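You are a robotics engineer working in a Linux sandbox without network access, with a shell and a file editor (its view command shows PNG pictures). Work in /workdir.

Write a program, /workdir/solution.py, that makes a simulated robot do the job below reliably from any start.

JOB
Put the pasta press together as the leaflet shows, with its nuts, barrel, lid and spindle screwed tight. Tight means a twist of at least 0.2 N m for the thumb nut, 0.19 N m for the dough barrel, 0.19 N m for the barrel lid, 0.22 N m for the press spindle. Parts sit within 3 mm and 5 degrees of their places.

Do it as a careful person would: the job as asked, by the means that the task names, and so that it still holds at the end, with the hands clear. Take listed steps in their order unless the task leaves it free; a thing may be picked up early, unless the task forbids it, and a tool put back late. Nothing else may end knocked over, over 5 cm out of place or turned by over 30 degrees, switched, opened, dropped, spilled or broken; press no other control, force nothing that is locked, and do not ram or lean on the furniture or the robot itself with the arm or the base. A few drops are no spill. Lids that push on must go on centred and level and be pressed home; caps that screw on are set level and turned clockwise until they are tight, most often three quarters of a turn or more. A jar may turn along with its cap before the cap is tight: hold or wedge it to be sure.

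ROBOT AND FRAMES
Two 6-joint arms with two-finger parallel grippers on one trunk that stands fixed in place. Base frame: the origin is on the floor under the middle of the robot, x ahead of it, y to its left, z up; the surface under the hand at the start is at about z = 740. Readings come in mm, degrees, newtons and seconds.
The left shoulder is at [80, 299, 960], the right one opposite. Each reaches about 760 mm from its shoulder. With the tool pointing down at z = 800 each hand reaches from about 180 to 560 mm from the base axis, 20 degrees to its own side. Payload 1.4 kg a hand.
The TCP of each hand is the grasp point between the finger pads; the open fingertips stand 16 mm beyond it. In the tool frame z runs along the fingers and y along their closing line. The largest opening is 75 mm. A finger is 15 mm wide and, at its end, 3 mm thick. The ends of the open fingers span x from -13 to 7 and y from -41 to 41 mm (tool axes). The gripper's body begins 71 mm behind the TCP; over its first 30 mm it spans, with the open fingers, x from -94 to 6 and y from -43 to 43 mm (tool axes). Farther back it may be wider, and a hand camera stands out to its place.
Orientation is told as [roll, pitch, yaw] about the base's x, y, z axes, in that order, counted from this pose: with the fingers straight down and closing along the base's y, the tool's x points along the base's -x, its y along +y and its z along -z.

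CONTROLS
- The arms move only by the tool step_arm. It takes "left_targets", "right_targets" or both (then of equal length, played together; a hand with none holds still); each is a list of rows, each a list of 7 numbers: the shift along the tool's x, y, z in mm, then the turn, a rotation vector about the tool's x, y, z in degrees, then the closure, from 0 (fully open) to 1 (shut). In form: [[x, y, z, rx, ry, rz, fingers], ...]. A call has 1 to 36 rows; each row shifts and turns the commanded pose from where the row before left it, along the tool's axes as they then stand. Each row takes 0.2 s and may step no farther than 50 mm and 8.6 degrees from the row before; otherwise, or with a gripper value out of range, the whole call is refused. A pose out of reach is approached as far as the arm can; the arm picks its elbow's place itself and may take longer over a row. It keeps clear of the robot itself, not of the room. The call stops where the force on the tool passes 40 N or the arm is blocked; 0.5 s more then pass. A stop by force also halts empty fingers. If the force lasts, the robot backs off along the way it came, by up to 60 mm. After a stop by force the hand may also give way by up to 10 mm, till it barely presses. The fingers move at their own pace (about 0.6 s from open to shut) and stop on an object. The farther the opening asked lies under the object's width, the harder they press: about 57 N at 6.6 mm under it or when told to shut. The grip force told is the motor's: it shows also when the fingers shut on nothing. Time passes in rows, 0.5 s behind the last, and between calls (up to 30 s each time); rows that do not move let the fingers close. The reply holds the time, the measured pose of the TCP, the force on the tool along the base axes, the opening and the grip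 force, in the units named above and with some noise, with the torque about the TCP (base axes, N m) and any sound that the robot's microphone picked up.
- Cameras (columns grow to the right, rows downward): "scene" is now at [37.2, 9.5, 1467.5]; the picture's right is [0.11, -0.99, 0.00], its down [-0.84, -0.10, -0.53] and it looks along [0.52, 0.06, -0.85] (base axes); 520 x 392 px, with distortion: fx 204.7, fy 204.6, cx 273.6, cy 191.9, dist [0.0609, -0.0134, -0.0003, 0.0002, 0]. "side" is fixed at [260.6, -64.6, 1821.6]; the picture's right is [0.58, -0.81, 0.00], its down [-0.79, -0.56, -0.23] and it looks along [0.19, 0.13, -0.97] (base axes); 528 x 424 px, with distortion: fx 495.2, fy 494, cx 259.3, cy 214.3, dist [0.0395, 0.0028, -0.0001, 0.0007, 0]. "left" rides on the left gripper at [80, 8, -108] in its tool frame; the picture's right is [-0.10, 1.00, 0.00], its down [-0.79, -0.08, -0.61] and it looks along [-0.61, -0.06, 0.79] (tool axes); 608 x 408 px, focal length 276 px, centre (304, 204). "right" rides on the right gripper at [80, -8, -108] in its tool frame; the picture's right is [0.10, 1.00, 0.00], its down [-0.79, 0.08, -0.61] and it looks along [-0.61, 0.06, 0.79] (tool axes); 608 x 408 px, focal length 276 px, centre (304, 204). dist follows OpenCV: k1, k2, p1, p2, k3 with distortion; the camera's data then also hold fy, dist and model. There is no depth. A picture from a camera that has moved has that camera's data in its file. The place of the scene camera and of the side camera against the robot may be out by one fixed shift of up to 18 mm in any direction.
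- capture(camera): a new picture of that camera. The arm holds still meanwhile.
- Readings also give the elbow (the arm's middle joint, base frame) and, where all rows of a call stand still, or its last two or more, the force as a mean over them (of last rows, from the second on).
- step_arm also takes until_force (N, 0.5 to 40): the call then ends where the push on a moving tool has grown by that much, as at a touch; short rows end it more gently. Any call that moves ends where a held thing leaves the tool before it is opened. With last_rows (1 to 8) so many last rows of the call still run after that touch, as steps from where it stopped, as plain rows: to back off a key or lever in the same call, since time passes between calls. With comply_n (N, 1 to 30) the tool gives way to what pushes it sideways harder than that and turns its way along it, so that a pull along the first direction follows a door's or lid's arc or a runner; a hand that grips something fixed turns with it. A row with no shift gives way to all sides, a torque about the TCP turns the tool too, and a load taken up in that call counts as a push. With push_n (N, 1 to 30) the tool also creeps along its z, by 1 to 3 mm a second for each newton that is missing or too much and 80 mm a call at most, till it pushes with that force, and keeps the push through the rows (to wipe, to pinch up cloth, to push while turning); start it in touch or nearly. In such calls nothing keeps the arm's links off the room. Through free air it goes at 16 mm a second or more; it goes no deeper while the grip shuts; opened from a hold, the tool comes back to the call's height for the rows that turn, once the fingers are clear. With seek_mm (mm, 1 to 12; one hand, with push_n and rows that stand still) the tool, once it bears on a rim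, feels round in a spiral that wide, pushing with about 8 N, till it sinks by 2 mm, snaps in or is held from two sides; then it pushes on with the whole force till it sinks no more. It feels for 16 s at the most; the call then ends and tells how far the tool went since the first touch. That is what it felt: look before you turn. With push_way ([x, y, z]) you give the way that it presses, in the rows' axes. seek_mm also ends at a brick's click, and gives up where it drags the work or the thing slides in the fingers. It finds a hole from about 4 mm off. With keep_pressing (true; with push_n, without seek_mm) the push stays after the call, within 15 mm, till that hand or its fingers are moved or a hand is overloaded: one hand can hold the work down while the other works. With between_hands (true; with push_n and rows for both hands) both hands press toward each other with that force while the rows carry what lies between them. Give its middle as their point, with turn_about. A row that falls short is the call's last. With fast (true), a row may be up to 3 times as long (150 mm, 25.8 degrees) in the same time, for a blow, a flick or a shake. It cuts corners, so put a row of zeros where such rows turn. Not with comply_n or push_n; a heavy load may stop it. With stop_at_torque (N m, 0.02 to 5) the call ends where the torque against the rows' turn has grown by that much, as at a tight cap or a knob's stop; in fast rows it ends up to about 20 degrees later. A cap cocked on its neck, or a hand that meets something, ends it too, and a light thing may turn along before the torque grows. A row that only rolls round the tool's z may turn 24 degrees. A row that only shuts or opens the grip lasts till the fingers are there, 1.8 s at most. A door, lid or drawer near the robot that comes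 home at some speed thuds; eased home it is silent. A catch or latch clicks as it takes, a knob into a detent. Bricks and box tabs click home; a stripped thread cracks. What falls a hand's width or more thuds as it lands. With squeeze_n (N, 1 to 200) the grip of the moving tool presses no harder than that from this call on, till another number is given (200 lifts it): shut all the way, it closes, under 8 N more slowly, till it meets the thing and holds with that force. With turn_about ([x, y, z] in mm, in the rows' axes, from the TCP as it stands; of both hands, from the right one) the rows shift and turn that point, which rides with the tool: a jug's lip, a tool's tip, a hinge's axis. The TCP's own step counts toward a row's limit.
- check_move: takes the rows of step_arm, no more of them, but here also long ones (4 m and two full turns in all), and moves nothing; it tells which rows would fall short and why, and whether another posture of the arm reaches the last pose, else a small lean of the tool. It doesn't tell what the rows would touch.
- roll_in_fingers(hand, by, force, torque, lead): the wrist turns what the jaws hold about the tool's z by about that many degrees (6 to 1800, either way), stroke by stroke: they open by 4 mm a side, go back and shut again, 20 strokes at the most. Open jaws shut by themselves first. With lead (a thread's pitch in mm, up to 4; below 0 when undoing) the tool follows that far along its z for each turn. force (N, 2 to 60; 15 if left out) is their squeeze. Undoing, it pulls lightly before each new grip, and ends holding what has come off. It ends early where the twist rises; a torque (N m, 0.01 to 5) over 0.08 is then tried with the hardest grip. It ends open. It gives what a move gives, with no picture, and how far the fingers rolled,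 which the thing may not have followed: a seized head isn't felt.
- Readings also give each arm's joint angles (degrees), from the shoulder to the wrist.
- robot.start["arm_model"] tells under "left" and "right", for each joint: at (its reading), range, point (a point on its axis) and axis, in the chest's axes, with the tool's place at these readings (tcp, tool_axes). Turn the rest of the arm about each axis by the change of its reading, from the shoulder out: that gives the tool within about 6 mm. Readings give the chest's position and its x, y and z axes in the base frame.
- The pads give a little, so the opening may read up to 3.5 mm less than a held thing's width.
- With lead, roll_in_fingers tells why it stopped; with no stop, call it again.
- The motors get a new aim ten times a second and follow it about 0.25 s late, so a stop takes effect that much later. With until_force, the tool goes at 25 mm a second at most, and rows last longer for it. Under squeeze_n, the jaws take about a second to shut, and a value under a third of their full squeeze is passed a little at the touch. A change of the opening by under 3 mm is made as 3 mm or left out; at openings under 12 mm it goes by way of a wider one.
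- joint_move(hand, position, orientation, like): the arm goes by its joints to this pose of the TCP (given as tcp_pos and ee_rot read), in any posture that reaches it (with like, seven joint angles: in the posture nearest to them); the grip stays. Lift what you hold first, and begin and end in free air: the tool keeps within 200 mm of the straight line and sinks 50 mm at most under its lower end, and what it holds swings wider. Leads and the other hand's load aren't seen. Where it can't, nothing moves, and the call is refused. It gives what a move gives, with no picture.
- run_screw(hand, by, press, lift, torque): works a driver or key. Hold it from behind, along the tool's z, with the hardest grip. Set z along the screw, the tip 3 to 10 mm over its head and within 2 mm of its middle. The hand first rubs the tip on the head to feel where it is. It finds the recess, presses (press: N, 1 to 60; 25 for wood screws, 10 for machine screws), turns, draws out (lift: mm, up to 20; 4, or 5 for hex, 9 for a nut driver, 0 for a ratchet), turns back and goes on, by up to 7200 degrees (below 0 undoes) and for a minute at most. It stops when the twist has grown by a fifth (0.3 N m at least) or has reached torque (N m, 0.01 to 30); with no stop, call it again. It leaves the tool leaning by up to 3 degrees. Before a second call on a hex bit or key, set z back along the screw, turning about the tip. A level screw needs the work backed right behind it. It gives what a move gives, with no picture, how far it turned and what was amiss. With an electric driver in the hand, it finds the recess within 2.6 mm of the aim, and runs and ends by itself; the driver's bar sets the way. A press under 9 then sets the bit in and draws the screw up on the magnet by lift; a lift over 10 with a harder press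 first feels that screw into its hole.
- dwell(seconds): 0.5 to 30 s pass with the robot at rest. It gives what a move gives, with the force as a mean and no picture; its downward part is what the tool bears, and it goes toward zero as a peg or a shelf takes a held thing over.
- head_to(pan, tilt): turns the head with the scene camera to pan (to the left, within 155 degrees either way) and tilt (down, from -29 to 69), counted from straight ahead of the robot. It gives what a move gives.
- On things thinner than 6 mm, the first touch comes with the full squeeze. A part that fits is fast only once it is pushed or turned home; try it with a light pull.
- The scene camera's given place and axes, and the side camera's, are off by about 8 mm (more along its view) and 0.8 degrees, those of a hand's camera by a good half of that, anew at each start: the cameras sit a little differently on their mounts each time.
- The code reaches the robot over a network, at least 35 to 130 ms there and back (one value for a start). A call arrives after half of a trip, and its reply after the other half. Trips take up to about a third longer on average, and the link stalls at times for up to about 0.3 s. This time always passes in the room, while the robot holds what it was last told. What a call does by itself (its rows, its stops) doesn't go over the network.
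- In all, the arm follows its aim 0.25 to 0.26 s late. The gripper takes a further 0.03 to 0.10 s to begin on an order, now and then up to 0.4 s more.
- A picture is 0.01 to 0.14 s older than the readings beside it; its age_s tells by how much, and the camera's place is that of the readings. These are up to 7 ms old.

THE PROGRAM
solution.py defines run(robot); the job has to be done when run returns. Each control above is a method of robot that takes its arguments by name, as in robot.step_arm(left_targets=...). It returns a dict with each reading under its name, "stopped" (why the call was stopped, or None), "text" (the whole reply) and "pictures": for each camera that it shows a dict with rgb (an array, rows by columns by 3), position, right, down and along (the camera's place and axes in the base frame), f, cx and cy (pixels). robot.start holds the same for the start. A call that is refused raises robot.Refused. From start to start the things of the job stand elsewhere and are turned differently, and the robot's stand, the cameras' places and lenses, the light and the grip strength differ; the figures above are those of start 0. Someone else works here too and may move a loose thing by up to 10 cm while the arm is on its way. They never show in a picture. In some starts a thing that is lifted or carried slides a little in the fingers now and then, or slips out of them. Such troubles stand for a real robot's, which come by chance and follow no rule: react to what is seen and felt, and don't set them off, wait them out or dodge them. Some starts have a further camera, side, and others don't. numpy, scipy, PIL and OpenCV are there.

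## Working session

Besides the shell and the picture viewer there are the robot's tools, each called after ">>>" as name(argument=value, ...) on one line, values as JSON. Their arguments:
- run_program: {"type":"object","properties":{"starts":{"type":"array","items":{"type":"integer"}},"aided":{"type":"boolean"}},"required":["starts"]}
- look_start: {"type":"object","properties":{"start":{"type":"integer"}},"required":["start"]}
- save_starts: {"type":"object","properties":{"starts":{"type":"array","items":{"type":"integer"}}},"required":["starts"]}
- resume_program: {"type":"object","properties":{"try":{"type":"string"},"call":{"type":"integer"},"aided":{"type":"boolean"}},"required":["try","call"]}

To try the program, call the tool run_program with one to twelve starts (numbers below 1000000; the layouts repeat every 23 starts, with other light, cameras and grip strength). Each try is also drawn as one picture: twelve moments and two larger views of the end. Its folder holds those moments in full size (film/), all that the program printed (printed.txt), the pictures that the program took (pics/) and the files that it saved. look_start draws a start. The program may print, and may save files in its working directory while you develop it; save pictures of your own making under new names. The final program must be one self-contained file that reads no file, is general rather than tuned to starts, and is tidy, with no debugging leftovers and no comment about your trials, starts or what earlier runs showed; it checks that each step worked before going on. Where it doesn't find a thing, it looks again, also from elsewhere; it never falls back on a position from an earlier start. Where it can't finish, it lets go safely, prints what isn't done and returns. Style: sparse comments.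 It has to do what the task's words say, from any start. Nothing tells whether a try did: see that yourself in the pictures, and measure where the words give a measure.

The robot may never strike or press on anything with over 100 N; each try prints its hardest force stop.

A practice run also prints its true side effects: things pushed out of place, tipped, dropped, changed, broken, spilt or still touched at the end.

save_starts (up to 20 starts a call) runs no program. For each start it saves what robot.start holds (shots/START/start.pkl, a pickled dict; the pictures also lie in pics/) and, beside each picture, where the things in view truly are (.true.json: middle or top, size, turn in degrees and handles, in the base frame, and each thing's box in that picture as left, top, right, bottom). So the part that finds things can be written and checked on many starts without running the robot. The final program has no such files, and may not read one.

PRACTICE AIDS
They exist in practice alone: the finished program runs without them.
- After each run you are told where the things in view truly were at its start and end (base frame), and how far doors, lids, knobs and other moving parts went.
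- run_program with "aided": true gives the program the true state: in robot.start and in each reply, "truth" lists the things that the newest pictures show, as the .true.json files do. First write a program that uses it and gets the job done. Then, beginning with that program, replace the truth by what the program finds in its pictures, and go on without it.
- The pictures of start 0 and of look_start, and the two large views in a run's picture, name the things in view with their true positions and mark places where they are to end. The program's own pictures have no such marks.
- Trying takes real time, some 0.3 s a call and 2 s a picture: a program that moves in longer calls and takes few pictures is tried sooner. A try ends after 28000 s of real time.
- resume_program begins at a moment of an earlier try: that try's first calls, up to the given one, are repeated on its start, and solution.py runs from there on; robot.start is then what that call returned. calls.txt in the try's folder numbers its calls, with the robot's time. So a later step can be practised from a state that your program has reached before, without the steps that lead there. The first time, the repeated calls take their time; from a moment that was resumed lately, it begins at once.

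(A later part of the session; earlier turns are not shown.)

>>> run_program(starts=[0,5], aided=true)

```text
start 0: the program ran to its end; ended at 160 s after 114 calls; force stops 0; side effects: none; picture: runs/007_start0/film.png
truly, at the start (base frame, mm): pasta press base middle [519.0, 35.0, 787.0], turned 95.0 degrees; pasta dish middle [489.0, 215.0, 753.0], turned -42.0 degrees; three-armed plate middle [621.0, -182.0, 749.0], turned -90.0 degrees; wooden leg middle [403.0, -51.0, 770.0], turned -82.0 degrees; wooden leg middle [661.0, 99.0, 770.0], turned 109.0 degrees; wooden leg middle [477.0, -94.0, 770.0], turned -2.0 degrees; pasta die middle [377.0, 368.0, 749.0], turned 38.0 degrees; dough piston middle [640.0, 167.0, 761.0], turned -167.0 degrees; dough barrel middle [324.0, 207.0, 778.0], turned -172.0 degrees; barrel lid middle [516.0, 426.0, 751.0], turned -76.0 degrees; press spindle middle [410.0, -117.0, 767.0], turned -87.0 degrees; thumb nut middle [321.0, -63.0, 747.0], turned 126.0 degrees; thumb nut middle [273.0, -3.0, 747.0], turned -128.0 degrees; thumb nut middle [414.0, -239.0, 747.0], turned -38.0 degrees; spindle holder middle [525.0, -315.0, 755.0], turned -90.0 degrees; small reamer cone middle [565.0, -495.0, 760.0], turned -90.0 degrees
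truly, at the end (base frame, mm): pasta press base middle [475.0, 64.0, 787.0], turned 122.0 degrees; pasta dish middle [489.0, 215.0, 753.0], turned -42.0 degrees; three-armed plate middle [621.0, -182.0, 749.0], turned -90.0 degrees; wooden leg middle [403.0, -51.0, 770.0], turned -82.0 degrees; wooden leg middle [661.0, 99.0, 770.0], turned 109.0 degrees; wooden leg middle [477.0, -94.0, 770.0], turned -2.0 degrees; pasta die middle [377.0, 368.0, 749.0], turned 38.0 degrees; dough piston middle [640.0, 167.0, 761.0], turned -167.0 degrees; dough barrel middle [324.0, 207.0, 778.0], turned -172.0 degrees; barrel lid middle [516.0, 426.0, 751.0], turned -76.0 degrees; press spindle middle [410.0, -117.0, 767.0], turned -87.0 degrees; thumb nut middle [321.0, -63.0, 747.0], turned 126.0 degrees; thumb nut middle [273.0, -3.0, 747.0], turned -128.0 degrees; thumb nut middle [414.0, -239.0, 747.0], turned -38.0 degrees; spindle holder middle [525.0, -315.0, 755.0], turned -90.0 degrees; small reamer cone middle [565.0, -495.0, 760.0], turned -90.0 degrees

start 5: the program ran to its end; ended at 166 s after 114 calls; force stops 0; side effects: none; picture: runs/007_start5/film.png
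truly, at the start (base frame, mm): pasta press base middle [520.0, -18.0, 787.0], turned -89.0 degrees; pasta dish middle [522.0, 347.0, 753.0], turned 10.0 degrees; three-armed plate middle [646.0, -216.0, 749.0], turned -86.0 degrees; wooden leg middle [345.0, -135.0, 770.0], turned -58.0 degrees; wooden leg middle [495.0, -211.0, 770.0], turned -118.0 degrees; wooden leg middle [537.0, -143.0, 770.0], turned -24.0 degrees; pasta die middle [408.0, 126.0, 749.0], turned 35.0 degrees; dough piston middle [658.0, 56.0, 761.0], turned 170.0 degrees; dough barrel middle [528.0, 226.0, 778.0], turned -5.0 degrees; barrel lid middle [661.0, 302.0, 751.0], turned 166.0 degrees; press spindle middle [388.0, -368.0, 767.0], turned 114.0 degrees; thumb nut middle [421.0, -464.0, 747.0], turned -34.0 degrees; thumb nut middle [380.0, -206.0, 747.0], turned -32.0 degrees; thumb nut middle [439.0, -169.0, 747.0], turned 22.0 degrees; spindle holder middle [525.0, -365.0, 755.0], turned -90.0 degrees; small reamer cone middle [565.0, -545.0, 760.0], turned -90.0 degrees
truly, at the end (base frame, mm): pasta press base middle [494.0, 1.0, 787.0], turned -71.0 degrees; pasta dish middle [522.0, 347.0, 753.0], turned 10.0 degrees; three-armed plate middle [646.0, -216.0, 749.0], turned -86.0 degrees; wooden leg middle [345.0, -135.0, 770.0], turned -58.0 degrees; wooden leg middle [495.0, -211.0, 770.0], turned -118.0 degrees; wooden leg middle [537.0, -143.0, 770.0], turned -24.0 degrees; pasta die middle [408.0, 126.0, 749.0], turned 35.0 degrees; dough piston middle [658.0, 56.0, 761.0], turned 170.0 degrees; dough barrel middle [528.0, 226.0, 778.0], turned -5.0 degrees; barrel lid middle [661.0, 302.0, 751.0], turned 166.0 degrees; press spindle middle [388.0, -368.0, 767.0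], turned 114.0 degrees; thumb nut middle [421.0, -464.0, 747.0], turned -34.0 degrees; thumb nut middle [380.0, -206.0, 747.0], turned -32.0 degrees; thumb nut middle [439.0, -169.0, 747.0], turned 22.0 degrees; spindle holder middle [525.0, -365.0, 755.0], turned -90.0 degrees; small reamer cone middle [565.0, -545.0, 760.0], turned -90.0 degrees
```

```bash
cd /workdir; cat runs/007_start0/out.txt | sed 's/  */ /g; s/\[ /[/g; s/ \]/]/g'; grep -v '^      ' runs/007_start5/out.txt | head -12 | sed 's/  */ /g; s/\[ /[/g; s/ \]/]/g'; tail -17 runs/007_start5/out.txt| sed 's/  */ /g; s/\[ /[/g; s/ \]/]/g' | cut -c1-200
```

```text
l A [-0.2 -0. 1.4] [2.2 0.7 1.9] [-0.5 0.1 -0.5] [1.1 1.3 -2.3] [-1.4 0.2 -1.]
 [-0.1 -0.5 0.3 -0.2 -0.2 -0.2] [0.3 -0. -0.4 0.2 0.1 0.8] [-0.1 0.1 0. 0. -0.2 -0.4]
l B [-0.1 1.5 -2.7] [0.7 -0.6 0.9] [-1.3 -0.3 -0.4] [0.7 -0.9 2.2] [0.4 0.6 -3.3]
 [0.1 0.1 0.5 -0.4 -0.2 -0.3] [0.1 -0. -0.2 0.2 0.4 1.3] [-0.2 -0.1 0.2 -0.1 -0.1 -0.3]
l C [0.1 0.3 4.4] [-0.5 0.2 3.8] [0.3 -0.6 2.3] [0.5 -1.4 1.8] [-0.9 0.7 -1.]
 [0. -0.4 -0.3 0.6 0.1 0.3] [0. -0.5 -0.1 0.4 0.1 0.] [0. -0.1 -0.3 0.3 0.1 0.]
l D [0.8 1.2 -1.8] [1.4 -0.9 -2.2] [0.2 -0.6 -2.3] [-0.8 0.7 -2.] [0.1 0.2 -2.2]
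 [0.2 0.2 0.1 -0.2 0.1 0.6] [0.2 0.3 0. -0.5 0.3 -0.2] [0.1 0.3 0.1 -0.3 0.4 -0.]
l A [-0.4 1.1 2.5] [2.1 -2.1 1.] [0.6 -1.3 -0.5] [-1.8 1.3 -0.4] [0.7 -0.7 -0.7]
 [0.1 -0.5 0.2 0.1 0.1 -0.3] [-0. 0.2 -0.6 0. 0.2 1.3] [0. 0.1 -0. -0.3 0. -0.5]
l B [-2. 0.9 -1.8] [-1.3 -3.9 0.5] [-0.8 0.2 -2.5] [-0.2 0.5 1.1] [1.2 1. 0.2]
 [-0.1 0.3 0.1 0.3 -0. -0.6] [-0.5 0. -0.2 -0.2 0. -0.2] [-0. -0.1 0.7 -0.7 0. -0.1]
l C [-0.2 0.5 2.9] [-0.3 -1. 2.] [-1. 0.5 -1.2] [1.5 -1.4 1.4] [0.4 -1.2 0.9]
 [-0. -0.7 0.3 -0.1 0. 0.5] [-0.1 -0. -0.4 0.4 0.1 -0.1] [0. -0.1 0.4 -0.2 0.2 0.2]
l D [-0.3 1.1 -2.9] [2.8 -0.9 -3.6] [1.7 -0.5 -3.6] [-0.1 0.4 -3.3] [0.5 -1.1 -3.7]
 [0.1 0.3 0.2 -0.2 0.1 -0.4] [0.4 0.5 0. -0.7 0.4 0.6] [0.3 0.5 0.1 -0.6 0.4 0.7]
r A [2.3 2.8 1.4] [2.5 2.2 0.] [-0.4 -1.6 1.] [-1. -2.9 -1.3] [2.1 2.7 1.]
 [-0.1 0.5 -1.2 0.4 -0.3 -0.2] [-0.1 0.2 -0.4 -0.4 0.1 0.2] [0.1 0.2 -0.4 0.8 0.2 -0.6]
r B [-0.5 -3.4 -1.4] [-2.1 1.3 0.9] [0.3 -0.8 -3.] [-1.8 0.6 0.8] [1.8 0.5 0.9]
 [-0.1 0. 0.3 0.2 0.2 -0.6] [0.1 -0.1 -0.1 0.3 -0.2 1.2] [-0.1 0.3 0.2 -0.2 -0.1 0.]
r C [-0.2 -1.3 3.4] [1.1 0.5 2.9] [-2.1 -2.6 -3.1] [-0.6 -0.9 -1.6] [1.1 1. 1.4]
 [-0.1 -0.2 -0.5 0.8 -0.1 -0.2] [-0.1 -0. -0.6 0.4 -0.2 -0.] [-0. -0.1 1. -0.3 -0.1 0.1]
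r D [-1.1 -1.7 -3.2] [0.2 1.8 -3.9] [0.2 0.5 -3.9] [-0.6 -0.2 -3.7] [1.2 1.9 -4.1]
 [-0. 0.2 0.4 -0.1 0. -0.4] [0.1 0.4 0.3 -0.7 -0.1 0.5] [0. 0.3 0.4 -0.6 0.1 0.5]
above l t 110.7 dp [-2.6 2.8 8.4] dq [0.41 -1.07 -0.51 2.52 0.58 0.41] F [2.1, 1.2, 2.8] 
plain 780 l t 111.5 dp [3.2 -1.9 9.1] dq [0.34 -1.32 -0.65 1.19 0.54 0.34] F [0.9, 0.7, 3.6] 
plain 775 l t 112.3 dp [3.5 -2.1 8.9] dq [0.37 -1.19 -0.79 1.28 0.6 0.37] F [0.3, 0.5, 3.2] 
plain 770 l t 113.0 dp [4.3 -2.8 8.7] dq [0.36 -1.02 -1.03 1.35 0.6 0.36] F [1.4, -0.3, 2.9] 
plain 765 l t 113.8 dp [4.3 -3. 8.8] dq [0.33 -1.05 -1.03 1.38 0.6 0.33] F [0.8, 1.0, 4.3] 
plain 760 l t 114.6 dp [4.8 -3.4 8.6] dq [0.3 -1.01 -1.07 1.3 0.54 0.3] F [0.9, 0.3, 3.1] 
plain 755 l t 115.3 dp [4. -3.2 8.6] dq [0.27 -1.1 -0.91 1.31 0.6 0.27] F [1.0, 0.1, 2.7] 
plain 750 l t 116.1 dp [4. -2.9 8.4] dq [0.31 -1.12 -0.82 1.24 0.6 0.31] F [0.0, 0.9, 4.0] 
plain 745 l t 116.9 dp [4.7 -3.2 11.3] dq [0.33 -1.68 -0.83 1.59 0.56 0.32] F [0.9, -0.3, 7.1] 
plain 740 l t 117.6 dp [4.6 -3.2 16.2] dq [0.32 -2.55 -0.9 2.53 0.56 0.31] F [-1.6, 1.8, 10.4] 
plain 735 l t 118.4 dp [4.5 -3.3 21.] dq [0.32 -3.33 -1.06 3.55 0.62 0.32] F [-1.7, 3.1, 14.7] 
plain 730 l t 119.2 dp [4.4 -3.3 25.8] dq [0.27 -4.17 -1.16 4.55 0.54 0.27] F [-3.3, 2.9, 19.0] 
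plain 725 l t 119.9 dp [4.4 -3.6 30.6] dq [0.23 -5.01 -1.24 5.47 0.54 0.23] F [-3.3, 4.4, 22.4] 
above l t 120.9 dp [0.2 0.7 -12.5] dq [0.43 2.04 0.56 -2.44 0.62 0.43] F [-0.3, -0.1, -3.4] 
until6 l t 124.3 dp [4.5 -3.2 32.] dq [0.36 -5.24 -1.26 5.74 0.68 0.36] F [-0.2, -0.2, 1.5] stopped in row 14 (left hand): the force on the tool changed by as much as was asked; the commanded pose now lies on the row's line, as far along as the tool got
 [284.5 96.8 757.]
 up30 from measured l t 125.5 dp [-3.8 2.3 -11.5] dq [-0.08 1.79 0.72 -1.5 -0. -0.08] F [0.0, 0.6, -4.8] 
 dithered l t 127.7 dp [-0.4 0.3 -5.4] dq [-0.01 1.32 -0.43 -0.11 -0.04 -0.11] F [2.9, -1.5, -2.7] 
above l t 128.5 dp [3.6 -2.4 -2.1] dq [0.3 0.96 -0.9 -0.19 0.52 0.3] F [6.0, -2.2, -4.0] 
push8 l t 132.1 dp [3.5 -3. -28.8] dq [0.22 4.72 0.93 -6.43 0.54 0.22] F [0.7, 1.2, 10.3] 
 [283.5 97. 756.2]
 up30 from measured l t 133.3 dp [-3.3 2.5 -26.] dq [-0.01 4.25 1.1 -4.21 -0.02 -0.01] F [2.9, -0.6, -4.6] 
 dithered l t 135.4 dp [-4.3 3.1 -20.7] dq [-0.06 3.24 1.17 -3.21 -0.1 -0.15] F [2.5, -0.8, -3.2] 
above l t 136.3 dp [-2.9 2.1 -5.] dq [0.22 0.52 0.82 -0.92 0.44 0.12] F [0.6, 0.5, -3.9] 
at rod l t 142.2 dp [1.1 -0.7 20.5] dq [-0.6 -2.1 -1.2 2.65 -1.45 1.04] F [-0.6, -0.7, 2.7] 
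grip l t 144.2 dp [4.6 -0. 20.4] dq [-0.23 -1.98 -1.3 2.13 -1.34 0.82] F [-1.3, 0.5, 5.2] 
 base [{'name': 'pasta press base', 'centre': [519.0, 35.0, 787.0], 'size': [164.0, 164.0, 95.0], 'yaw': 95.0, 'tilt': 0, 'foot_top_z': [740.0, 835.0]}] 7.7 56.8 [455.2 31.1 822.3]
lift l t 146.6 dp [5. 0.4 5.8] dq [-0.13 -0.62 -0.12 -0.4 -1.24 0.82] F [-3.3, 3.6, -1.5] 
 base [{'name': 'pasta press base', 'centre': [519.0, 35.0, 787.0], 'size': [164.0, 164.0, 95.0], 'yaw': 95.0, 'tilt': 0, 'foot_top_z': [740.0, 835.0]}] 7.7 57.0 [455.6 31.5 822.7]
lift l t 148.9 dp [4.4 -0.2 -8.4] dq [-0.2 0.59 1.17 -2.8 -1.16 0.76] F [-4.2, 4.1, -6.9] 
 base [{'name': 'pasta press base', 'centre': [519.0, 35.0, 787.0], 'size': [164.0, 164.0, 95.0], 'yaw': 95.0, 'tilt': 0, 'foot_top_z': [740.0, 835.0]}] 7.7 57.4 [455. 30.9 823.5]
lift l t 151.3 dp [1.8 1. -22.9] dq [-0.26 1.61 2.73 -4.69 -1.21 0.61] F [-3.4, 3.1, -11.0] 
 base [{'name': 'pasta press base', 'centre': [517.0, 36.0, 788.0], 'size': [164.0, 164.0, 95.0], 'yaw': 95.0, 'tilt': 0, 'foot_top_z': [740.0, 835.0]}] 7.7 57.3 [452.4 32.1 824.]
lift l t 153.7 dp [-6.8 5.1 -33.] dq [-0.24 2.54 3.1 -3.19 -0.71 0.41] F [-5.3, 4.4, -14.7] 
 base [{'name': 'pasta press base', 'centre': [507.0, 40.0, 790.0], 'size': [164.0, 164.0, 95.0], 'yaw': 94.0, 'tilt': 2, 'foot_top_z': [739.0, 840.0]}] 7.4 57.3 [443.8 36.2 828.9]
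down l t 155.7 dp [9.6 5.3 20.7] dq [0.85 -1.58 -2.3 3.15 -0.72 1.19] F [7.5, -1.1, 8.2] 
 base [{'name': 'pasta press base', 'centre': [505.0, 41.0, 787.0], 'size': [164.0, 164.0, 95.0], 'yaw': 94.0, 'tilt': 0, 'foot_top_z': [740.0, 835.0]}] 7.4 57.4 [440.2 36.4 822.6]
drag l t 157.8 dp [55.3 -0.8 19.6] dq [2.8 -0.17 -2.47 -6.46 -4.82 0.33] F [13.9, 0.7, 1.4] 
 base [{'name': 'pasta press base', 'centre': [475.0, 64.0, 788.0], 'size': [164.0, 164.0, 95.0], 'yaw': 122.0, 'tilt': 0, 'foot_top_z': [740.0, 835.0]}] 8.2 56.1 [415.9 30.3 821.5]
 base [{'name': 'pasta press base', 'centre': [475.0, 64.0, 787.0], 'size': [164.0, 164.0, 95.0], 'yaw': 122.0, 'tilt': 0, 'foot_top_z': [740.0, 835.0]}] 45.1 0.0 [335. 50.7 895.2]
l A [0.3 -1.9 -0.1] [0.9 1.5 1.5] [-1.4 -0.3 -2.5] [-0.1 2. -0.9] [2.3 -2.8 0.9]
l B [-0.8 -0.6 -2.9] [1.3 -0.3 1.1] [0.3 -0.1 -0.5] [0.9 0.3 0.5] [0.3 1. 0.1]
l C [-0.1 0.8 1.9] [-0.8 0. 1.3] [-0.4 0.4 1.1] [0.7 -0.2 1.1] [0.8 -0.2 0.9]
l D [1.1 0.6 -2.3] [-1.2 0.4 -3.1] [1.1 -0.9 -3.6] [0.7 -0.7 -3.4] [0.2 -0.2 -3.4]
l A [-0.7 1.8 2.1] [0.1 -1.9 0.1] [-1.2 3.2 -3.2] [-3.3 2.3 -1.2] [3.3 -0.9 0.4]
l B [-1.9 0. -1.3] [0.6 -0.9 -0.7] [0.4 0.1 0.4] [-0.9 0.6 -0.4] [1.1 -1.1 0.1]
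l C [-0.6 0.5 2.2] [-0.3 0.2 2.] [-0.9 -0.8 1.6] [0.5 -1.1 0.] [-0.4 -0.7 -0.4]
l D [-1.2 0.2 -1.8] [0.9 -0.5 -2.2] [-0.4 0.7 -2.2] [0.8 -0.2 -2.2] [-0.2 0.5 -2.3]
r A [-0.4 2.3 -0.2] [2. 2.6 2.3] [-2.5 -3.9 -2.5] [0.4 0.7 -1.2] [0.8 -0.4 0.1]
r B [-2.1 -2.4 -2.3] [-2.4 2.6 0.8] [0.4 0.7 1.3] [-1.2 -0.4 -2.9] [0.8 -1.8 -0.1]
r C [-1.2 0.1 2.7] [-0.3 -0.6 1.5] [0.3 -0.7 0.9] [-0.2 0.4 1.] [-0.1 0.6 0.8]
r D [-1.8 -2. -1.9] [0.2 1.8 -2.4] [-0.1 0.3 -2.2] [-1.1 -0.4 -2.1] [-0. 0.1 -2.2]
above l t 139.6 dp [-5.5 0.3 -7.] dq [0.01 1.29 0.81 -1.1 -0.14 0.11] F [-1.0, -0.6, -4.7] 
at rod l t 146.6 dp [4.9 0.3 19.4] dq [0.58 -1.59 -1.56 2.09 1. 0.94] F [1.1, -0.2, 2.8] 
grip l t 148.6 dp [2.4 -5.5 18.9] dq [0.01 -1.62 -1.32 1.57 1.3 0.41] F [-0.8, 0.4, 4.5] 
 base [{'name': 'pasta press base', 'centre': [520.0, -18.0, 787.0], 'size': [164.0, 164.0, 95.0], 'yaw': -89.0, 'tilt': 0, 'foot_top_z': [740.0, 835.0]}] 7.4 58.8 [484.6 32.3 820.2]
lift l t 151.2 dp [2.2 -5.5 4.6] dq [-0. -0.49 0.04 -0.91 1.29 0.39] F [-2.8, 2.0, -0.2] 
 base [{'name': 'pasta press base', 'centre': [520.0, -18.0, 787.0], 'size': [164.0, 164.0, 95.0], 'yaw': -89.0, 'tilt': 0, 'foot_top_z': [740.0, 835.0]}] 7.4 59.1 [484.4 32.3 820.9]
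lift l t 153.8 dp [2.1 -5. -9.5] dq [0.04 0.53 1.5 -3.3 1.31 0.43] F [-4.4, 4.1, -6.1] 
 base [{'name': 'pasta press base', 'centre': [520.0, -18.0, 787.0], 'size': [164.0, 164.0, 95.0], 'yaw': -89.0, 'tilt': 0, 'foot_top_z': [740.0, 835.0]}] 7.4 58.7 [484.3 32.8 821.8]
lift l t 156.6 dp [1.2 -4.1 -22.2] dq [-0.02 1.76 2.11 -4.33 1.01 0.37] F [-6.7, 3.5, -10.8] 
 base [{'name': 'pasta press base', 'centre': [520.0, -18.0, 788.0], 'size': [164.0, 164.0, 95.0], 'yaw': -89.0, 'tilt': 1, 'foot_top_z': [739.0, 837.0]}] 7.4 59.2 [483.4 33.7 824.1]
lift l t 159.2 dp [-2.7 0.7 -31.6] dq [0.02 2.5 2.69 -3.83 0.46 0.4] F [-8.4, 4.6, -12.9] 
 base [{'name': 'pasta press base', 'centre': [515.0, -12.0, 791.0], 'size': [164.0, 164.0, 95.0], 'yaw': -89.0, 'tilt': 3, 'foot_top_z': [738.0, 845.0]}] 7.4 59.2 [479.5 38.5 829.7]
down l t 161.3 dp [11. -0.4 19.] dq [0.91 -0.83 -2.89 2.24 0.91 0.79] F [8.7, -2.6, 7.7] 
 base [{'name': 'pasta press base', 'centre': [511.0, -10.0, 787.0], 'size': [164.0, 164.0, 95.0], 'yaw': -88.0, 'tilt': 0, 'foot_top_z': [740.0, 835.0]}] 7.8 59.2 [473.2 37.4 820.3]
drag l t 163.5 dp [44.7 -4.4 20.2] dq [2.73 -0.26 -2.92 -4.59 -1.04 -0.67] F [11.6, 1.6, 4.6] 
 base [{'name': 'pasta press base', 'centre': [494.0, 1.0, 787.0], 'size': [164.0, 164.0, 95.0], 'yaw': -71.0, 'tilt': 0, 'foot_top_z': [740.0, 835.0]}] 8.2 58.7 [436.9 33.4 821.5]
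 base [{'name': 'pasta press base', 'centre': [494.0, 1.0, 787.0], 'size': [164.0, 164.0, 95.0], 'yaw': -71.0, 'tilt': 0, 'foot_top_z': [740.0, 835.0]}] 44.9 0.0 [370.4 59.1 895.1]
```

```bash
cd /workdir; ls; ls dev dev/exp runs; cat dev/kin0.py
```

```text
dev
pics
runs
shots
solution.py
start0
dev:
boxpose.py
cal1.py
exp
geo1.py
geo2.py
geo3.py
geo4.py
k1.py
k2.py
kin0.py
mont.py
src
vis0.py

dev/exp:
e2.py
e3.py
e4.py

runs:
003_start1
004_start0
005_start0
005_start14
005_start5
006_start0
006_start13
006_start2
007_start0
007_start5
import numpy as np, pickle, time
from scipy.spatial.transform import Rotation as Rot
R0=np.diag([-1.,1,-1])
def rot_of(rpy): return Rot.from_euler('xyz',rpy,degrees=True).as_matrix()@R0
def rpy_of(R): return Rot.from_matrix(R@R0).as_euler('xyz',degrees=True)
def rv(v): return Rot.from_rotvec(v,degrees=True).as_matrix()
def rvof(R): return Rot.from_matrix(R).as_rotvec(degrees=True)
def Rx(a): return rv([a,0,0])
def Ry(a): return rv([0,a,0])
def Rz(a): return rv([0,0,a])
SIDE={'left':1,'right':-1}
# canonical joints: azimuth, shoulder, elbow, wrist pitch, wrist side, roll
def canon(h,q7):
    s=SIDE[h]; q=q7
    return np.array([-s*q[0],q[1],q[3],q[4],s*(90-q[5]),-s*q[6]])
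TOOL=np.eye(3)
def fk(h,q):
    R=Rz(q[0]); p=np.array([60.,300*SIDE[h],960])+R@[20,0,0]
    R=R@Ry(q[1]); p=p+R@[0,0,264]
    R=R@Ry(q[2]); p=p+R@[-60,0,245]
    R=R@Ry(q[3]); p=p+R@[0,0,74]
    R=R@Rx(q[4])@Rz(q[5])
    return p+R@[44,0,166.3],R
L1,L2,BEND=264.,np.hypot(60,245),np.degrees(np.arctan2(60,245))
def ik(h,p,R):
    w=np.asarray(p)-R@[44,0,166.3]-[60,300*SIDE[h],960]
    az=np.degrees(np.arctan2(w[1],w[0])); M=Rz(-az)@R
    pitch=np.degrees(np.arctan2(M[0,2],M[2,2]))%360; side=-np.degrees(np.arcsin(M[1,2]))
    N=(Ry(pitch)@Rx(side)).T@M; roll=np.degrees(np.arctan2(N[1,0],N[0,0]))
    r=np.hypot(w[0],w[1])-20-74*np.sin(np.radians(pitch)); z=w[2]-74*np.cos(np.radians(pitch))
    c=(r*r+z*z-L1*L1-L2*L2)/(2*L1*L2)
    if abs(c)>1: return None
    e=np.arccos(c); sh=np.degrees(np.arctan2(r,z)-np.arctan2(L2*np.sin(e),L1+L2*c)); el=np.degrees(e)+BEND
    return np.array([az,sh,el,pitch-sh-el,side,roll])
def ok(q,m=2):
    return q is not None and q[2]>BEND+8 and q[2]<175-m and abs(q[3])<88-m and abs(q[4])<88-m and abs(q[5])<118-m and -88<q[1]<118
class Rig:
    def __init__(s,robot):
        s.robot=robot; s.r=robot.start; s.log=[('start',{},robot.start)]
        s.cmd={h:s.pose(h) for h in SIDE}; s.g={h:0. for h in SIDE}
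    def call(s,name,**k):
        t=time.time(); r=getattr(s.robot,name)(**k); r['wall']=time.time()-t
        s.log.append((name,dict(k,cmd=dict(s.cmd)),r))
        if 'left_tcp_pos' in r: s.r=r
        return r
    def pose(s,h): return np.array(s.r[h+'_tcp_pos']),rot_of(s.r[h+'_ee_rot'])
    def q(s,h): return canon(h,s.r[h+'_joint angles'])
    def rows(s,h,path,step=35,turn=7):
        p0,Ra=s.cmd[h]; rows=[]
        for p,Rb in path:
            p=np.array(p,float); v=rvof(Ra.T@Rb)
            n=int(max(1,np.ceil(np.linalg.norm(p-p0)/step),np.ceil(np.linalg.norm(v)/turn)))
            R=Ra
            for i in range(n):
                rows.append([float(x) for x in (*(R.T@(p-p0)/n),*(v/n),s.g[h])]); R=R@rv(v/n)
            p0,Ra=p,Rb
        s.cmd[h]=(p0,Ra); return rows
    def go(s,h,p,R,step=35,**k): return s.path(h,[(p,R)],step,**k)
    def path(s,h,path,step=35,**k):
        rows=s.rows(h,path,step)
        for i in range(0,len(rows),36): r=s.call('step_arm',**{h+'_targets':rows[i:i+36]},**k)
        return r
    def cap(s,c): return s.call('capture',camera=c)
    def show(s,h,tag=''):
        r=s.r; qc=ik(h,*s.cmd[h]); qm=ik(h,*s.pose(h))
        print(tag,h[0],'t',r['time'],'dp',np.round(s.pose(h)[0]-s.cmd[h][0],1),'dq',None if qc is None or qm is None else np.round(qm-qc,2),'F',r[h+'_force'],r['stopped'] or '')
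    def save(s): pickle.dump(s.log,open('log.pkl','wb'))
np.set_printoptions(precision=2,suppress=True,linewidth=170)
```

```bash
cd /workdir; cat dev/vis0.py; cat dev/geo4.py; cat dev/cal1.py
```

```text
import sys; sys.path.insert(0,'/workdir/dev')
from kin0 import *
import cv2
TABLE=740.
def frame(R=np.eye(3),p=(0,0,0)):
    T=np.eye(4); T[:3,:3]=R; T[:3,3]=p; return T
def inv(T): return frame(T[:3,:3].T,-T[:3,:3].T@T[:3,3])
def xf(T,P): return P@T[:3,:3].T+T[:3,3]
def campose(p): 
    R=np.array([p['right'],p['down'],p['along']]).T; u,_,vt=np.linalg.svd(R); return frame(u@vt,p['position'])
class Pic:
    def __init__(s,p):
        s.rgb=p['rgb']; s.f=p['f']; s.c=np.array([p['cx']-.5,p['cy']-.5]); s.T0=campose(p); s.T=s.T0.copy()
        s.img=cv2.GaussianBlur(s.rgb.astype(np.float32),(0,0),0.6)
        s.mask=np.ones(s.rgb.shape[:2],np.uint8)
        g=cv2.GaussianBlur(s.rgb.max(2),(0,0),1.5); d=(g<75).astype(np.uint8); d[-25:,100:500]=1
        n,l=cv2.connectedComponents(d); s.mask=1-cv2.dilate((l==l[-1,304]).astype(np.uint8),np.ones((7,7),np.uint8)); s.mask[335:]=0
    def proj(s,X): return X[...,:2]/np.maximum(X[...,2:],1)*s.f+s.c
    def at(s,u,img=None):
        u=u.astype(np.float32); return cv2.remap(s.img if img is None else img,u[...,0],u[...,1],cv2.INTER_LINEAR)
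    def free(s,u):
        i=np.round(u).astype(int); ok=(i[:,0]>2)&(i[:,0]<605)&(i[:,1]>2)&(i[:,1]<405)
        ok[ok]=s.mask[i[ok,1],i[ok,0]]>0; return ok
def hidden(P,C,solids,eps=.35):
    out=np.zeros(len(P),bool)
    for x,y,ri,ro,z0,z1 in solids:
        p=P-[x,y,0]; d=C-P
        dz=np.where(abs(d[:,2])<1e-6,1e-6,d[:,2]); ta=(z0+eps-p[:,2])/dz; tb=(z1-eps-p[:,2])/dz
        a=(d[:,:2]**2).sum(1)+1e-9; b=(p[:,:2]*d[:,:2]).sum(1); c=(p[:,:2]**2).sum(1)
        disc=b*b-a*(c-(ro-eps)**2); q=np.sqrt(np.maximum(disc,0))
        u=np.maximum(np.maximum(np.minimum(ta,tb),(-b-q)/a),0); v=np.minimum(np.minimum(np.maximum(ta,tb),(q-b)/a),1)
        hit=(disc>0)&(u<v)
        if ri>0: hit&=np.maximum(c+2*b*u+a*u*u,c+2*b*v+a*v*v)>(ri+eps)**2
        out|=hit
    return out
def outline(m,C,f):
    Ps,Ts,G=[],[],[]; k=f/np.linalg.norm(C)/3
    for gi,(x,y,r,z) in enumerate(m['rings']):
        a=np.linspace(0,2*np.pi,int(np.clip(6.28*r*k,10,90)),endpoint=False)
        Ps.append(np.c_[x+r*np.cos(a),y+r*np.sin(a),0*a+z]); Ts.append(np.c_[-np.sin(a),np.cos(a),0*a]); G.append(0*a+gi)
    for gi,(x,y,r,z0,z1) in enumerate(m.get('walls',[])):
        d=C[:2]-[x,y]; n=np.hypot(*d)
        if n<r*1.2: continue
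        z=np.linspace(z0,z1,int(np.clip((z1-z0)*k*n/np.linalg.norm(C),2,20))+2)[1:-1]
        for sg in (1,-1):
            a=np.arctan2(d[1],d[0])+sg*np.arccos(r/n)
            Ps.append(np.c_[0*z+x+r*np.cos(a),0*z+y+r*np.sin(a),z]); Ts.append(np.tile([0,0,1.],(len(z),1))); G.append(0*z+100+gi)
    P=np.concatenate(Ps);T=np.concatenate(Ts);G=np.concatenate(G); v=~hidden(P,C,m['solids'])
    return P[v],T[v],G[v]
def normals(pic,X,D):
    u=pic.proj(X); t=pic.proj(X+.1*D)-u; t/=np.linalg.norm(t,axis=1,keepdims=True)+1e-9
    return u,np.c_[-t[:,1],t[:,0]]
def search(pic,u,n,sig):
    s=np.arange(-np.ceil(2.2*sig)-1.5,np.ceil(2.2*sig)+1.6,.5)
    c=pic.at(u[:,None]+s[None,:,None]*n[:,None]); g=np.linalg.norm(c[:,2:]-c[:,:-2],axis=2); s=s[1:-1]
    pk=(g[:,1:-1]>=g[:,:-2])&(g[:,1:-1]>=g[:,2:])
    sc=np.sqrt(g[:,1:-1])*pk*np.exp(-.5*(s[1:-1]/sig)**2); j=sc.argmax(1)+1; i=np.arange(len(u))
    a,b,c=g[i,j-1],g[i,j],g[i,j+1]
    return s[j]+.25*np.clip((a-c)/np.minimum(a-2*b+c,-1e-3),-1,1),np.clip((b-3)/12,0,1)*pk[i,j-1]
def fitcam(pic,objs,sigs=(6,4,3,2,1.5,1,1),prior=(30,10)):
    for sig in sigs:
        Ci=inv(pic.T); X=[];D=[]
        for m,T in objs:
            A=Ci@T
            if A[2,3]<30: continue
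            P,Tn,_=outline(m,inv(A)[:3,3],pic.f); X.append(xf(A,P)); D.append(Tn@A[:3,:3].T)
        X=np.concatenate(X);D=np.concatenate(D); u,n=normals(pic,X,D); v=pic.free(u)&(X[:,2]>20)
        X,u,n=X[v],u[v],n[v]
        if len(u)<20: return None
        e,w=search(pic,u,n,sig)
        G=np.c_[n*pic.f/X[:,2:],-(n*X[:,:2]).sum(1)*pic.f/X[:,2]**2]; J=np.c_[G,np.cross(X,G)*np.pi/180]
        x=np.zeros(6)
        for it in range(4):
            W=w/(1+((e-J@x)/(.5*sig))**2); H=J.T@(J*W[:,None])+np.diag(1/np.repeat(prior,3)**2.)*10
            x=np.linalg.solve(H,J.T@(W*e))
        pic.T=pic.T@inv(frame(rv(x[3:]),x[:3]))
    r=e-J@x
    return (w*(abs(r)<1)).sum()/len(w),len(w),np.sqrt(np.diag(np.linalg.inv(H))),u
def tri(R,ph): return [(R*np.cos(np.radians(ph+120*i)),R*np.sin(np.radians(ph+120*i))) for i in range(3)]
def pose_of(t):
    T=frame(Rz(t['yaw']),[t['centre'][0],t['centre'][1],t['foot_top_z'][0]])
    return T
def draw(pic,objs,sc=2):
    im=cv2.resize(pic.rgb[:,:,::-1],None,fx=sc,fy=sc,interpolation=cv2.INTER_CUBIC)
    for m,T in objs:
        A=inv(pic.T)@T
        if A[2,3]<30: continue
        P,_,_=outline(m,inv(A)[:3,3],pic.f); u=pic.proj(xf(A,P))
        for p in u[pic.free(u)]: cv2.circle(im,tuple(int(x) for x in (p+.5)*sc),1,(0,255,0),-1)
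    return im
from geo1 import *
import glob
rods=tri(66,90)
M.update({'pasta dish':dict(rings=[(0,0,49.8,26),(0,0,46.2,26),(0,0,46.2,6)],solids=[(0,0,46.2,49.8,16,26),(0,0,0,46.2,6,9),(0,0,44,47,6,16)]),
'wooden leg':dict(rings=[(0,0,10.9,60),(0,0,4.5,60),(0,0,10.9,0)],walls=[(0,0,10.9,0,60)],solids=[(0,0,0,10.9,0,60)]),
'thumb nut':dict(rings=[(0,0,13.3,14),(0,0,4,14),(0,0,13.3,0)],solids=[(0,0,0,13.3,0,14)]),
'pasta die':dict(rings=[(0,0,21.5,17.5),(0,0,21.5,0)]+[(12.6*np.cos(a),12.6*np.sin(a),3.8,18) for a in np.arange(6)*np.pi/3],solids=[(0,0,0,21.5,0,17.5)]),
'dough piston':dict(rings=[(0,0,21.8,19.3),(0,0,22,0),(0,0,6.5,41)],walls=[(0,0,7,20,40)],solids=[(0,0,0,21.8,0,19.3),(0,0,0,6.5,0,41)]),
'dough barrel':dict(rings=[(0,0,22.6,77),(0,0,28.8,68)],solids=[(0,0,22.6,25.5,0,77),(0,0,22.6,28.8,0,68)]),
'barrel lid':dict(rings=[(0,0,29,16),(0,0,29,0),(0,0,5.2,21)],solids=[(0,0,0,29,0,16),(0,0,0,12,0,21)]),
'spindle holder':dict(rings=[(0,0,5.7,30),(0,0,27.6,28.5)],solids=[(0,0,0,27.6,0,28.5)]),
'press spindle':dict(rings=[(0,0,11.8,55)],solids=[]),
'three-armed plate':dict(rings=[(x,y-17.5,r,6) for x,y in rods for r in (5,12.5)],solids=[(0,-17.5,0,25,0,18)]),
'pasta press base':dict(rings=[(0,0,81.6,11.2),(0,0,81.7,1)]+[(x,y,3.5,95) for x,y in rods],walls=[(x,y,4,14,93) for x,y in rods],solids=[(0,0,0,81.6,1,11.2)]+[(x,y,0,3.5,0,95) for x,y in rods])})
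if __name__=='__main__':
    out=pickle.load(open('/tmp/poses.pkl','rb')); ims=[]
    for o in out:
        pic=Pic(o['pic']); pic.T=o['T']; objs=[(M[t['name']],pose_of(t)) for t in o['truth'] if t['name'] in M]
        r=fitcam(pic,objs,(2,1.5,1,1)); o.update(T=pic.T,q=r[0],n=r[1],sd=r[2])
        if o['d'].endswith('006_start13') and o['i'] in (2,33): ims.append(draw(pic,objs,1.5))
    pickle.dump(out,open('/tmp/poses2.pkl','wb')); cv2.imwrite('/tmp/a.png',np.hstack(ims))
    print(len(out),np.percentile([o['q'] for o in out],[10,25,50,75,90]))
    for o in out:
      if o['d'].endswith('005_start0') or o['d'].endswith('006_start0'):
        h=o['h']; l=o['last']; Tt=frame(rot_of(l[h+'_ee_rot']),l[h+'_tcp_pos']); T0=campose(o['pic'])
        true=o['T']@inv(T0)@Tt; E=inv(Tt)@true
        print(h[0],canon(h,l[h+'_joint angles']).round(),'w',(true[:3,3]-Tt[:3,3]).round(1),'tool',E[:3,3].round(1),rvof(E[:3,:3]).round(1),round(o['q'],2),o['sd'][:3].max().round(1))
from geo1 import *
from scipy.optimize import least_squares
out=[o for o in pickle.load(open('/tmp/poses2.pkl','rb')) if o['q']>.78 and o['sd'][:3].max()<.8]
logs={}
groups={}
for o in out:
    h=o['h']; l=o['last']; Tt=frame(rot_of(l[h+'_ee_rot']),l[h+'_tcp_pos']); T0=campose(o['pic'])
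    o['mount']=inv(Tt)@T0; o['qq']=ik(h,Tt[:3,3],Tt[:3,:3])
    if o['d'] not in logs: logs[o['d']]=pickle.load(open(o['d']+'/log.pkl','rb'))
    c=logs[o['d']][o['i']][1]['cmd'][h]; o['lag']=o['qq']-ik(h,*c)
    groups.setdefault((o['d'].split('start')[1],h),[]).append(o)
MOUNT={}
for h in SIDE:
    ms=np.array([o['mount'] for o in out if o['h']==h]); MOUNT[h]=frame(Rot.from_matrix(ms[:,:3,:3]).mean().as_matrix(),ms[:,:3,3].mean(0)); print(h,MOUNT[h].round(4).tolist(),ms.std(0)[:3,3])
def grav(q):
    s=np.sin(np.radians([q[1],q[1]+q[2]-BEND,q[1]+q[2]+q[3]]))
    t4=0.12*s[2]*.9; t3=t4+.252*s[1]*1.6; t2=t3+.264*s[0]*3
    return np.array([0,t2,t3,t4,0,0])
def model(h,o,x,use):
    q=o['qq']+x[:6]
    if 'g' in use: q=q+grav(q)*np.r_[0,x[12:15],0,0]
    if 'b' in use: q=q+x[15:21]*np.clip(o['lag']/np.array([.4,1,1,1,.6,1]),-1,1)
    p,R=fk(h,q)
    if 't' in use: p=rv(x[24:27])@(p-[60,300*SIDE[h],960])+[60,300*SIDE[h],960]+x[21:24]; R=rv(x[24:27])@R
    return frame(R,p)@MOUNT[h]@frame(rv(x[9:12]),x[6:9])
for use in ('','g','gb','gbt'):
  print('==',use)
  for (s,h),os_ in groups.items():
    if len(os_)<9: continue
    def res(x,pr=True):
        r=[]
        for o in os_:
            E=inv(model(h,o,x,use))@o['T']; r.append(np.r_[(E@[0,0,200,1])[:3]-[0,0,200],rvof(E[:3,:3])*4])
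        return np.r_[np.ravel(r),x*.03,x[9:12]*.5] if pr else np.array(r)
    x=least_squares(res,np.zeros(27),loss='soft_l1').x; r=res(x,False)
    print(s,h[0],len(os_),'rms',np.sqrt((r**2).mean(0))/[1,1,1,4,4,4],'dq',x[:6].round(1),'m',x[6:12].round(1),*(['g',x[12:15]] if 'g' in use else []),*(['b',x[15:21]] if 'b' in use else []),*(['t',x[21:]] if 't' in use else []))
```

View /workdir/start0/pics/000_scene.png

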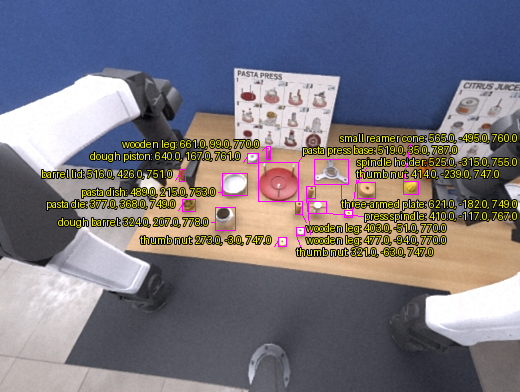

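```bash
cd /workdir; cat dev/mont.py; ls runs/005_start0/pics | head -40; ls runs/006_start13/pics | head -50; python3 dev/mont.py /tmp/a.png 4 0.8 shots/{1,2,3,4,5,6,7,8,9,10,11,12}/pics/000_scene.png
```

```text
import sys
from PIL import Image, ImageDraw
def mont(files,out,cols=2,scale=1.0,crop=None):
    ims=[Image.open(f).convert('RGB') for f in files]
    if crop: ims=[i.crop(crop) for i in ims]
    ims=[i.resize((int(i.width*scale),int(i.height*scale)),Image.LANCZOS) for i in ims]
    w=max(i.width for i in ims);h=max(i.height for i in ims)
    W=Image.new('RGB',(w*cols,h*((len(ims)+cols-1)//cols)))
    for k,i in enumerate(ims):
        ImageDraw.Draw(i).text((3,3),files[k].split('/')[-1],fill=(0,255,0))
        W.paste(i,((k%cols)*w,(k//cols)*h))
    W.save(out)
if __name__=='__main__':
    mont(sys.argv[4:],sys.argv[1],int(sys.argv[2]),float(sys.argv[3]))
000_left.json
000_left.png
000_right.json
000_right.png
000_scene.json
000_scene.png
000_side.json
000_side.png
076_left.json
076_left.png
079_left.json
079_left.png
081_left.json
081_left.png
084_left.json
084_left.png
086_left.json
086_left.png
089_left.json
089_left.png
091_left.json
091_left.png
094_left.json
094_left.png
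096_left.json
096_left.png
099_left.json
099_left.png
101_left.json
101_left.png
104_left.json
104_left.png
106_left.json
106_left.png
108_left.json
108_left.png
113_right.json
113_right.png
116_right.json
116_right.png
000_left.json
000_left.png
000_right.json
000_right.png
000_scene.json
000_scene.png
000_side.json
000_side.png
002_left.json
002_left.png
005_left.json
005_left.png
007_left.json
007_left.png
010_left.json
010_left.png
012_left.json
012_left.png
015_left.json
015_left.png
017_left.json
017_left.png
020_left.json
020_left.png
022_left.json
022_left.png
025_left.json
025_left.png
027_left.json
027_left.png
030_left.json
030_left.png
032_left.json
032_left.png
035_left.json
035_left.png
037_left.json
037_left.png
041_right.json
041_right.png
044_right.json
044_right.png
046_right.json
046_right.png
049_right.json
049_right.png
051_right.json
051_right.png
054_right.json
054_right.png
```

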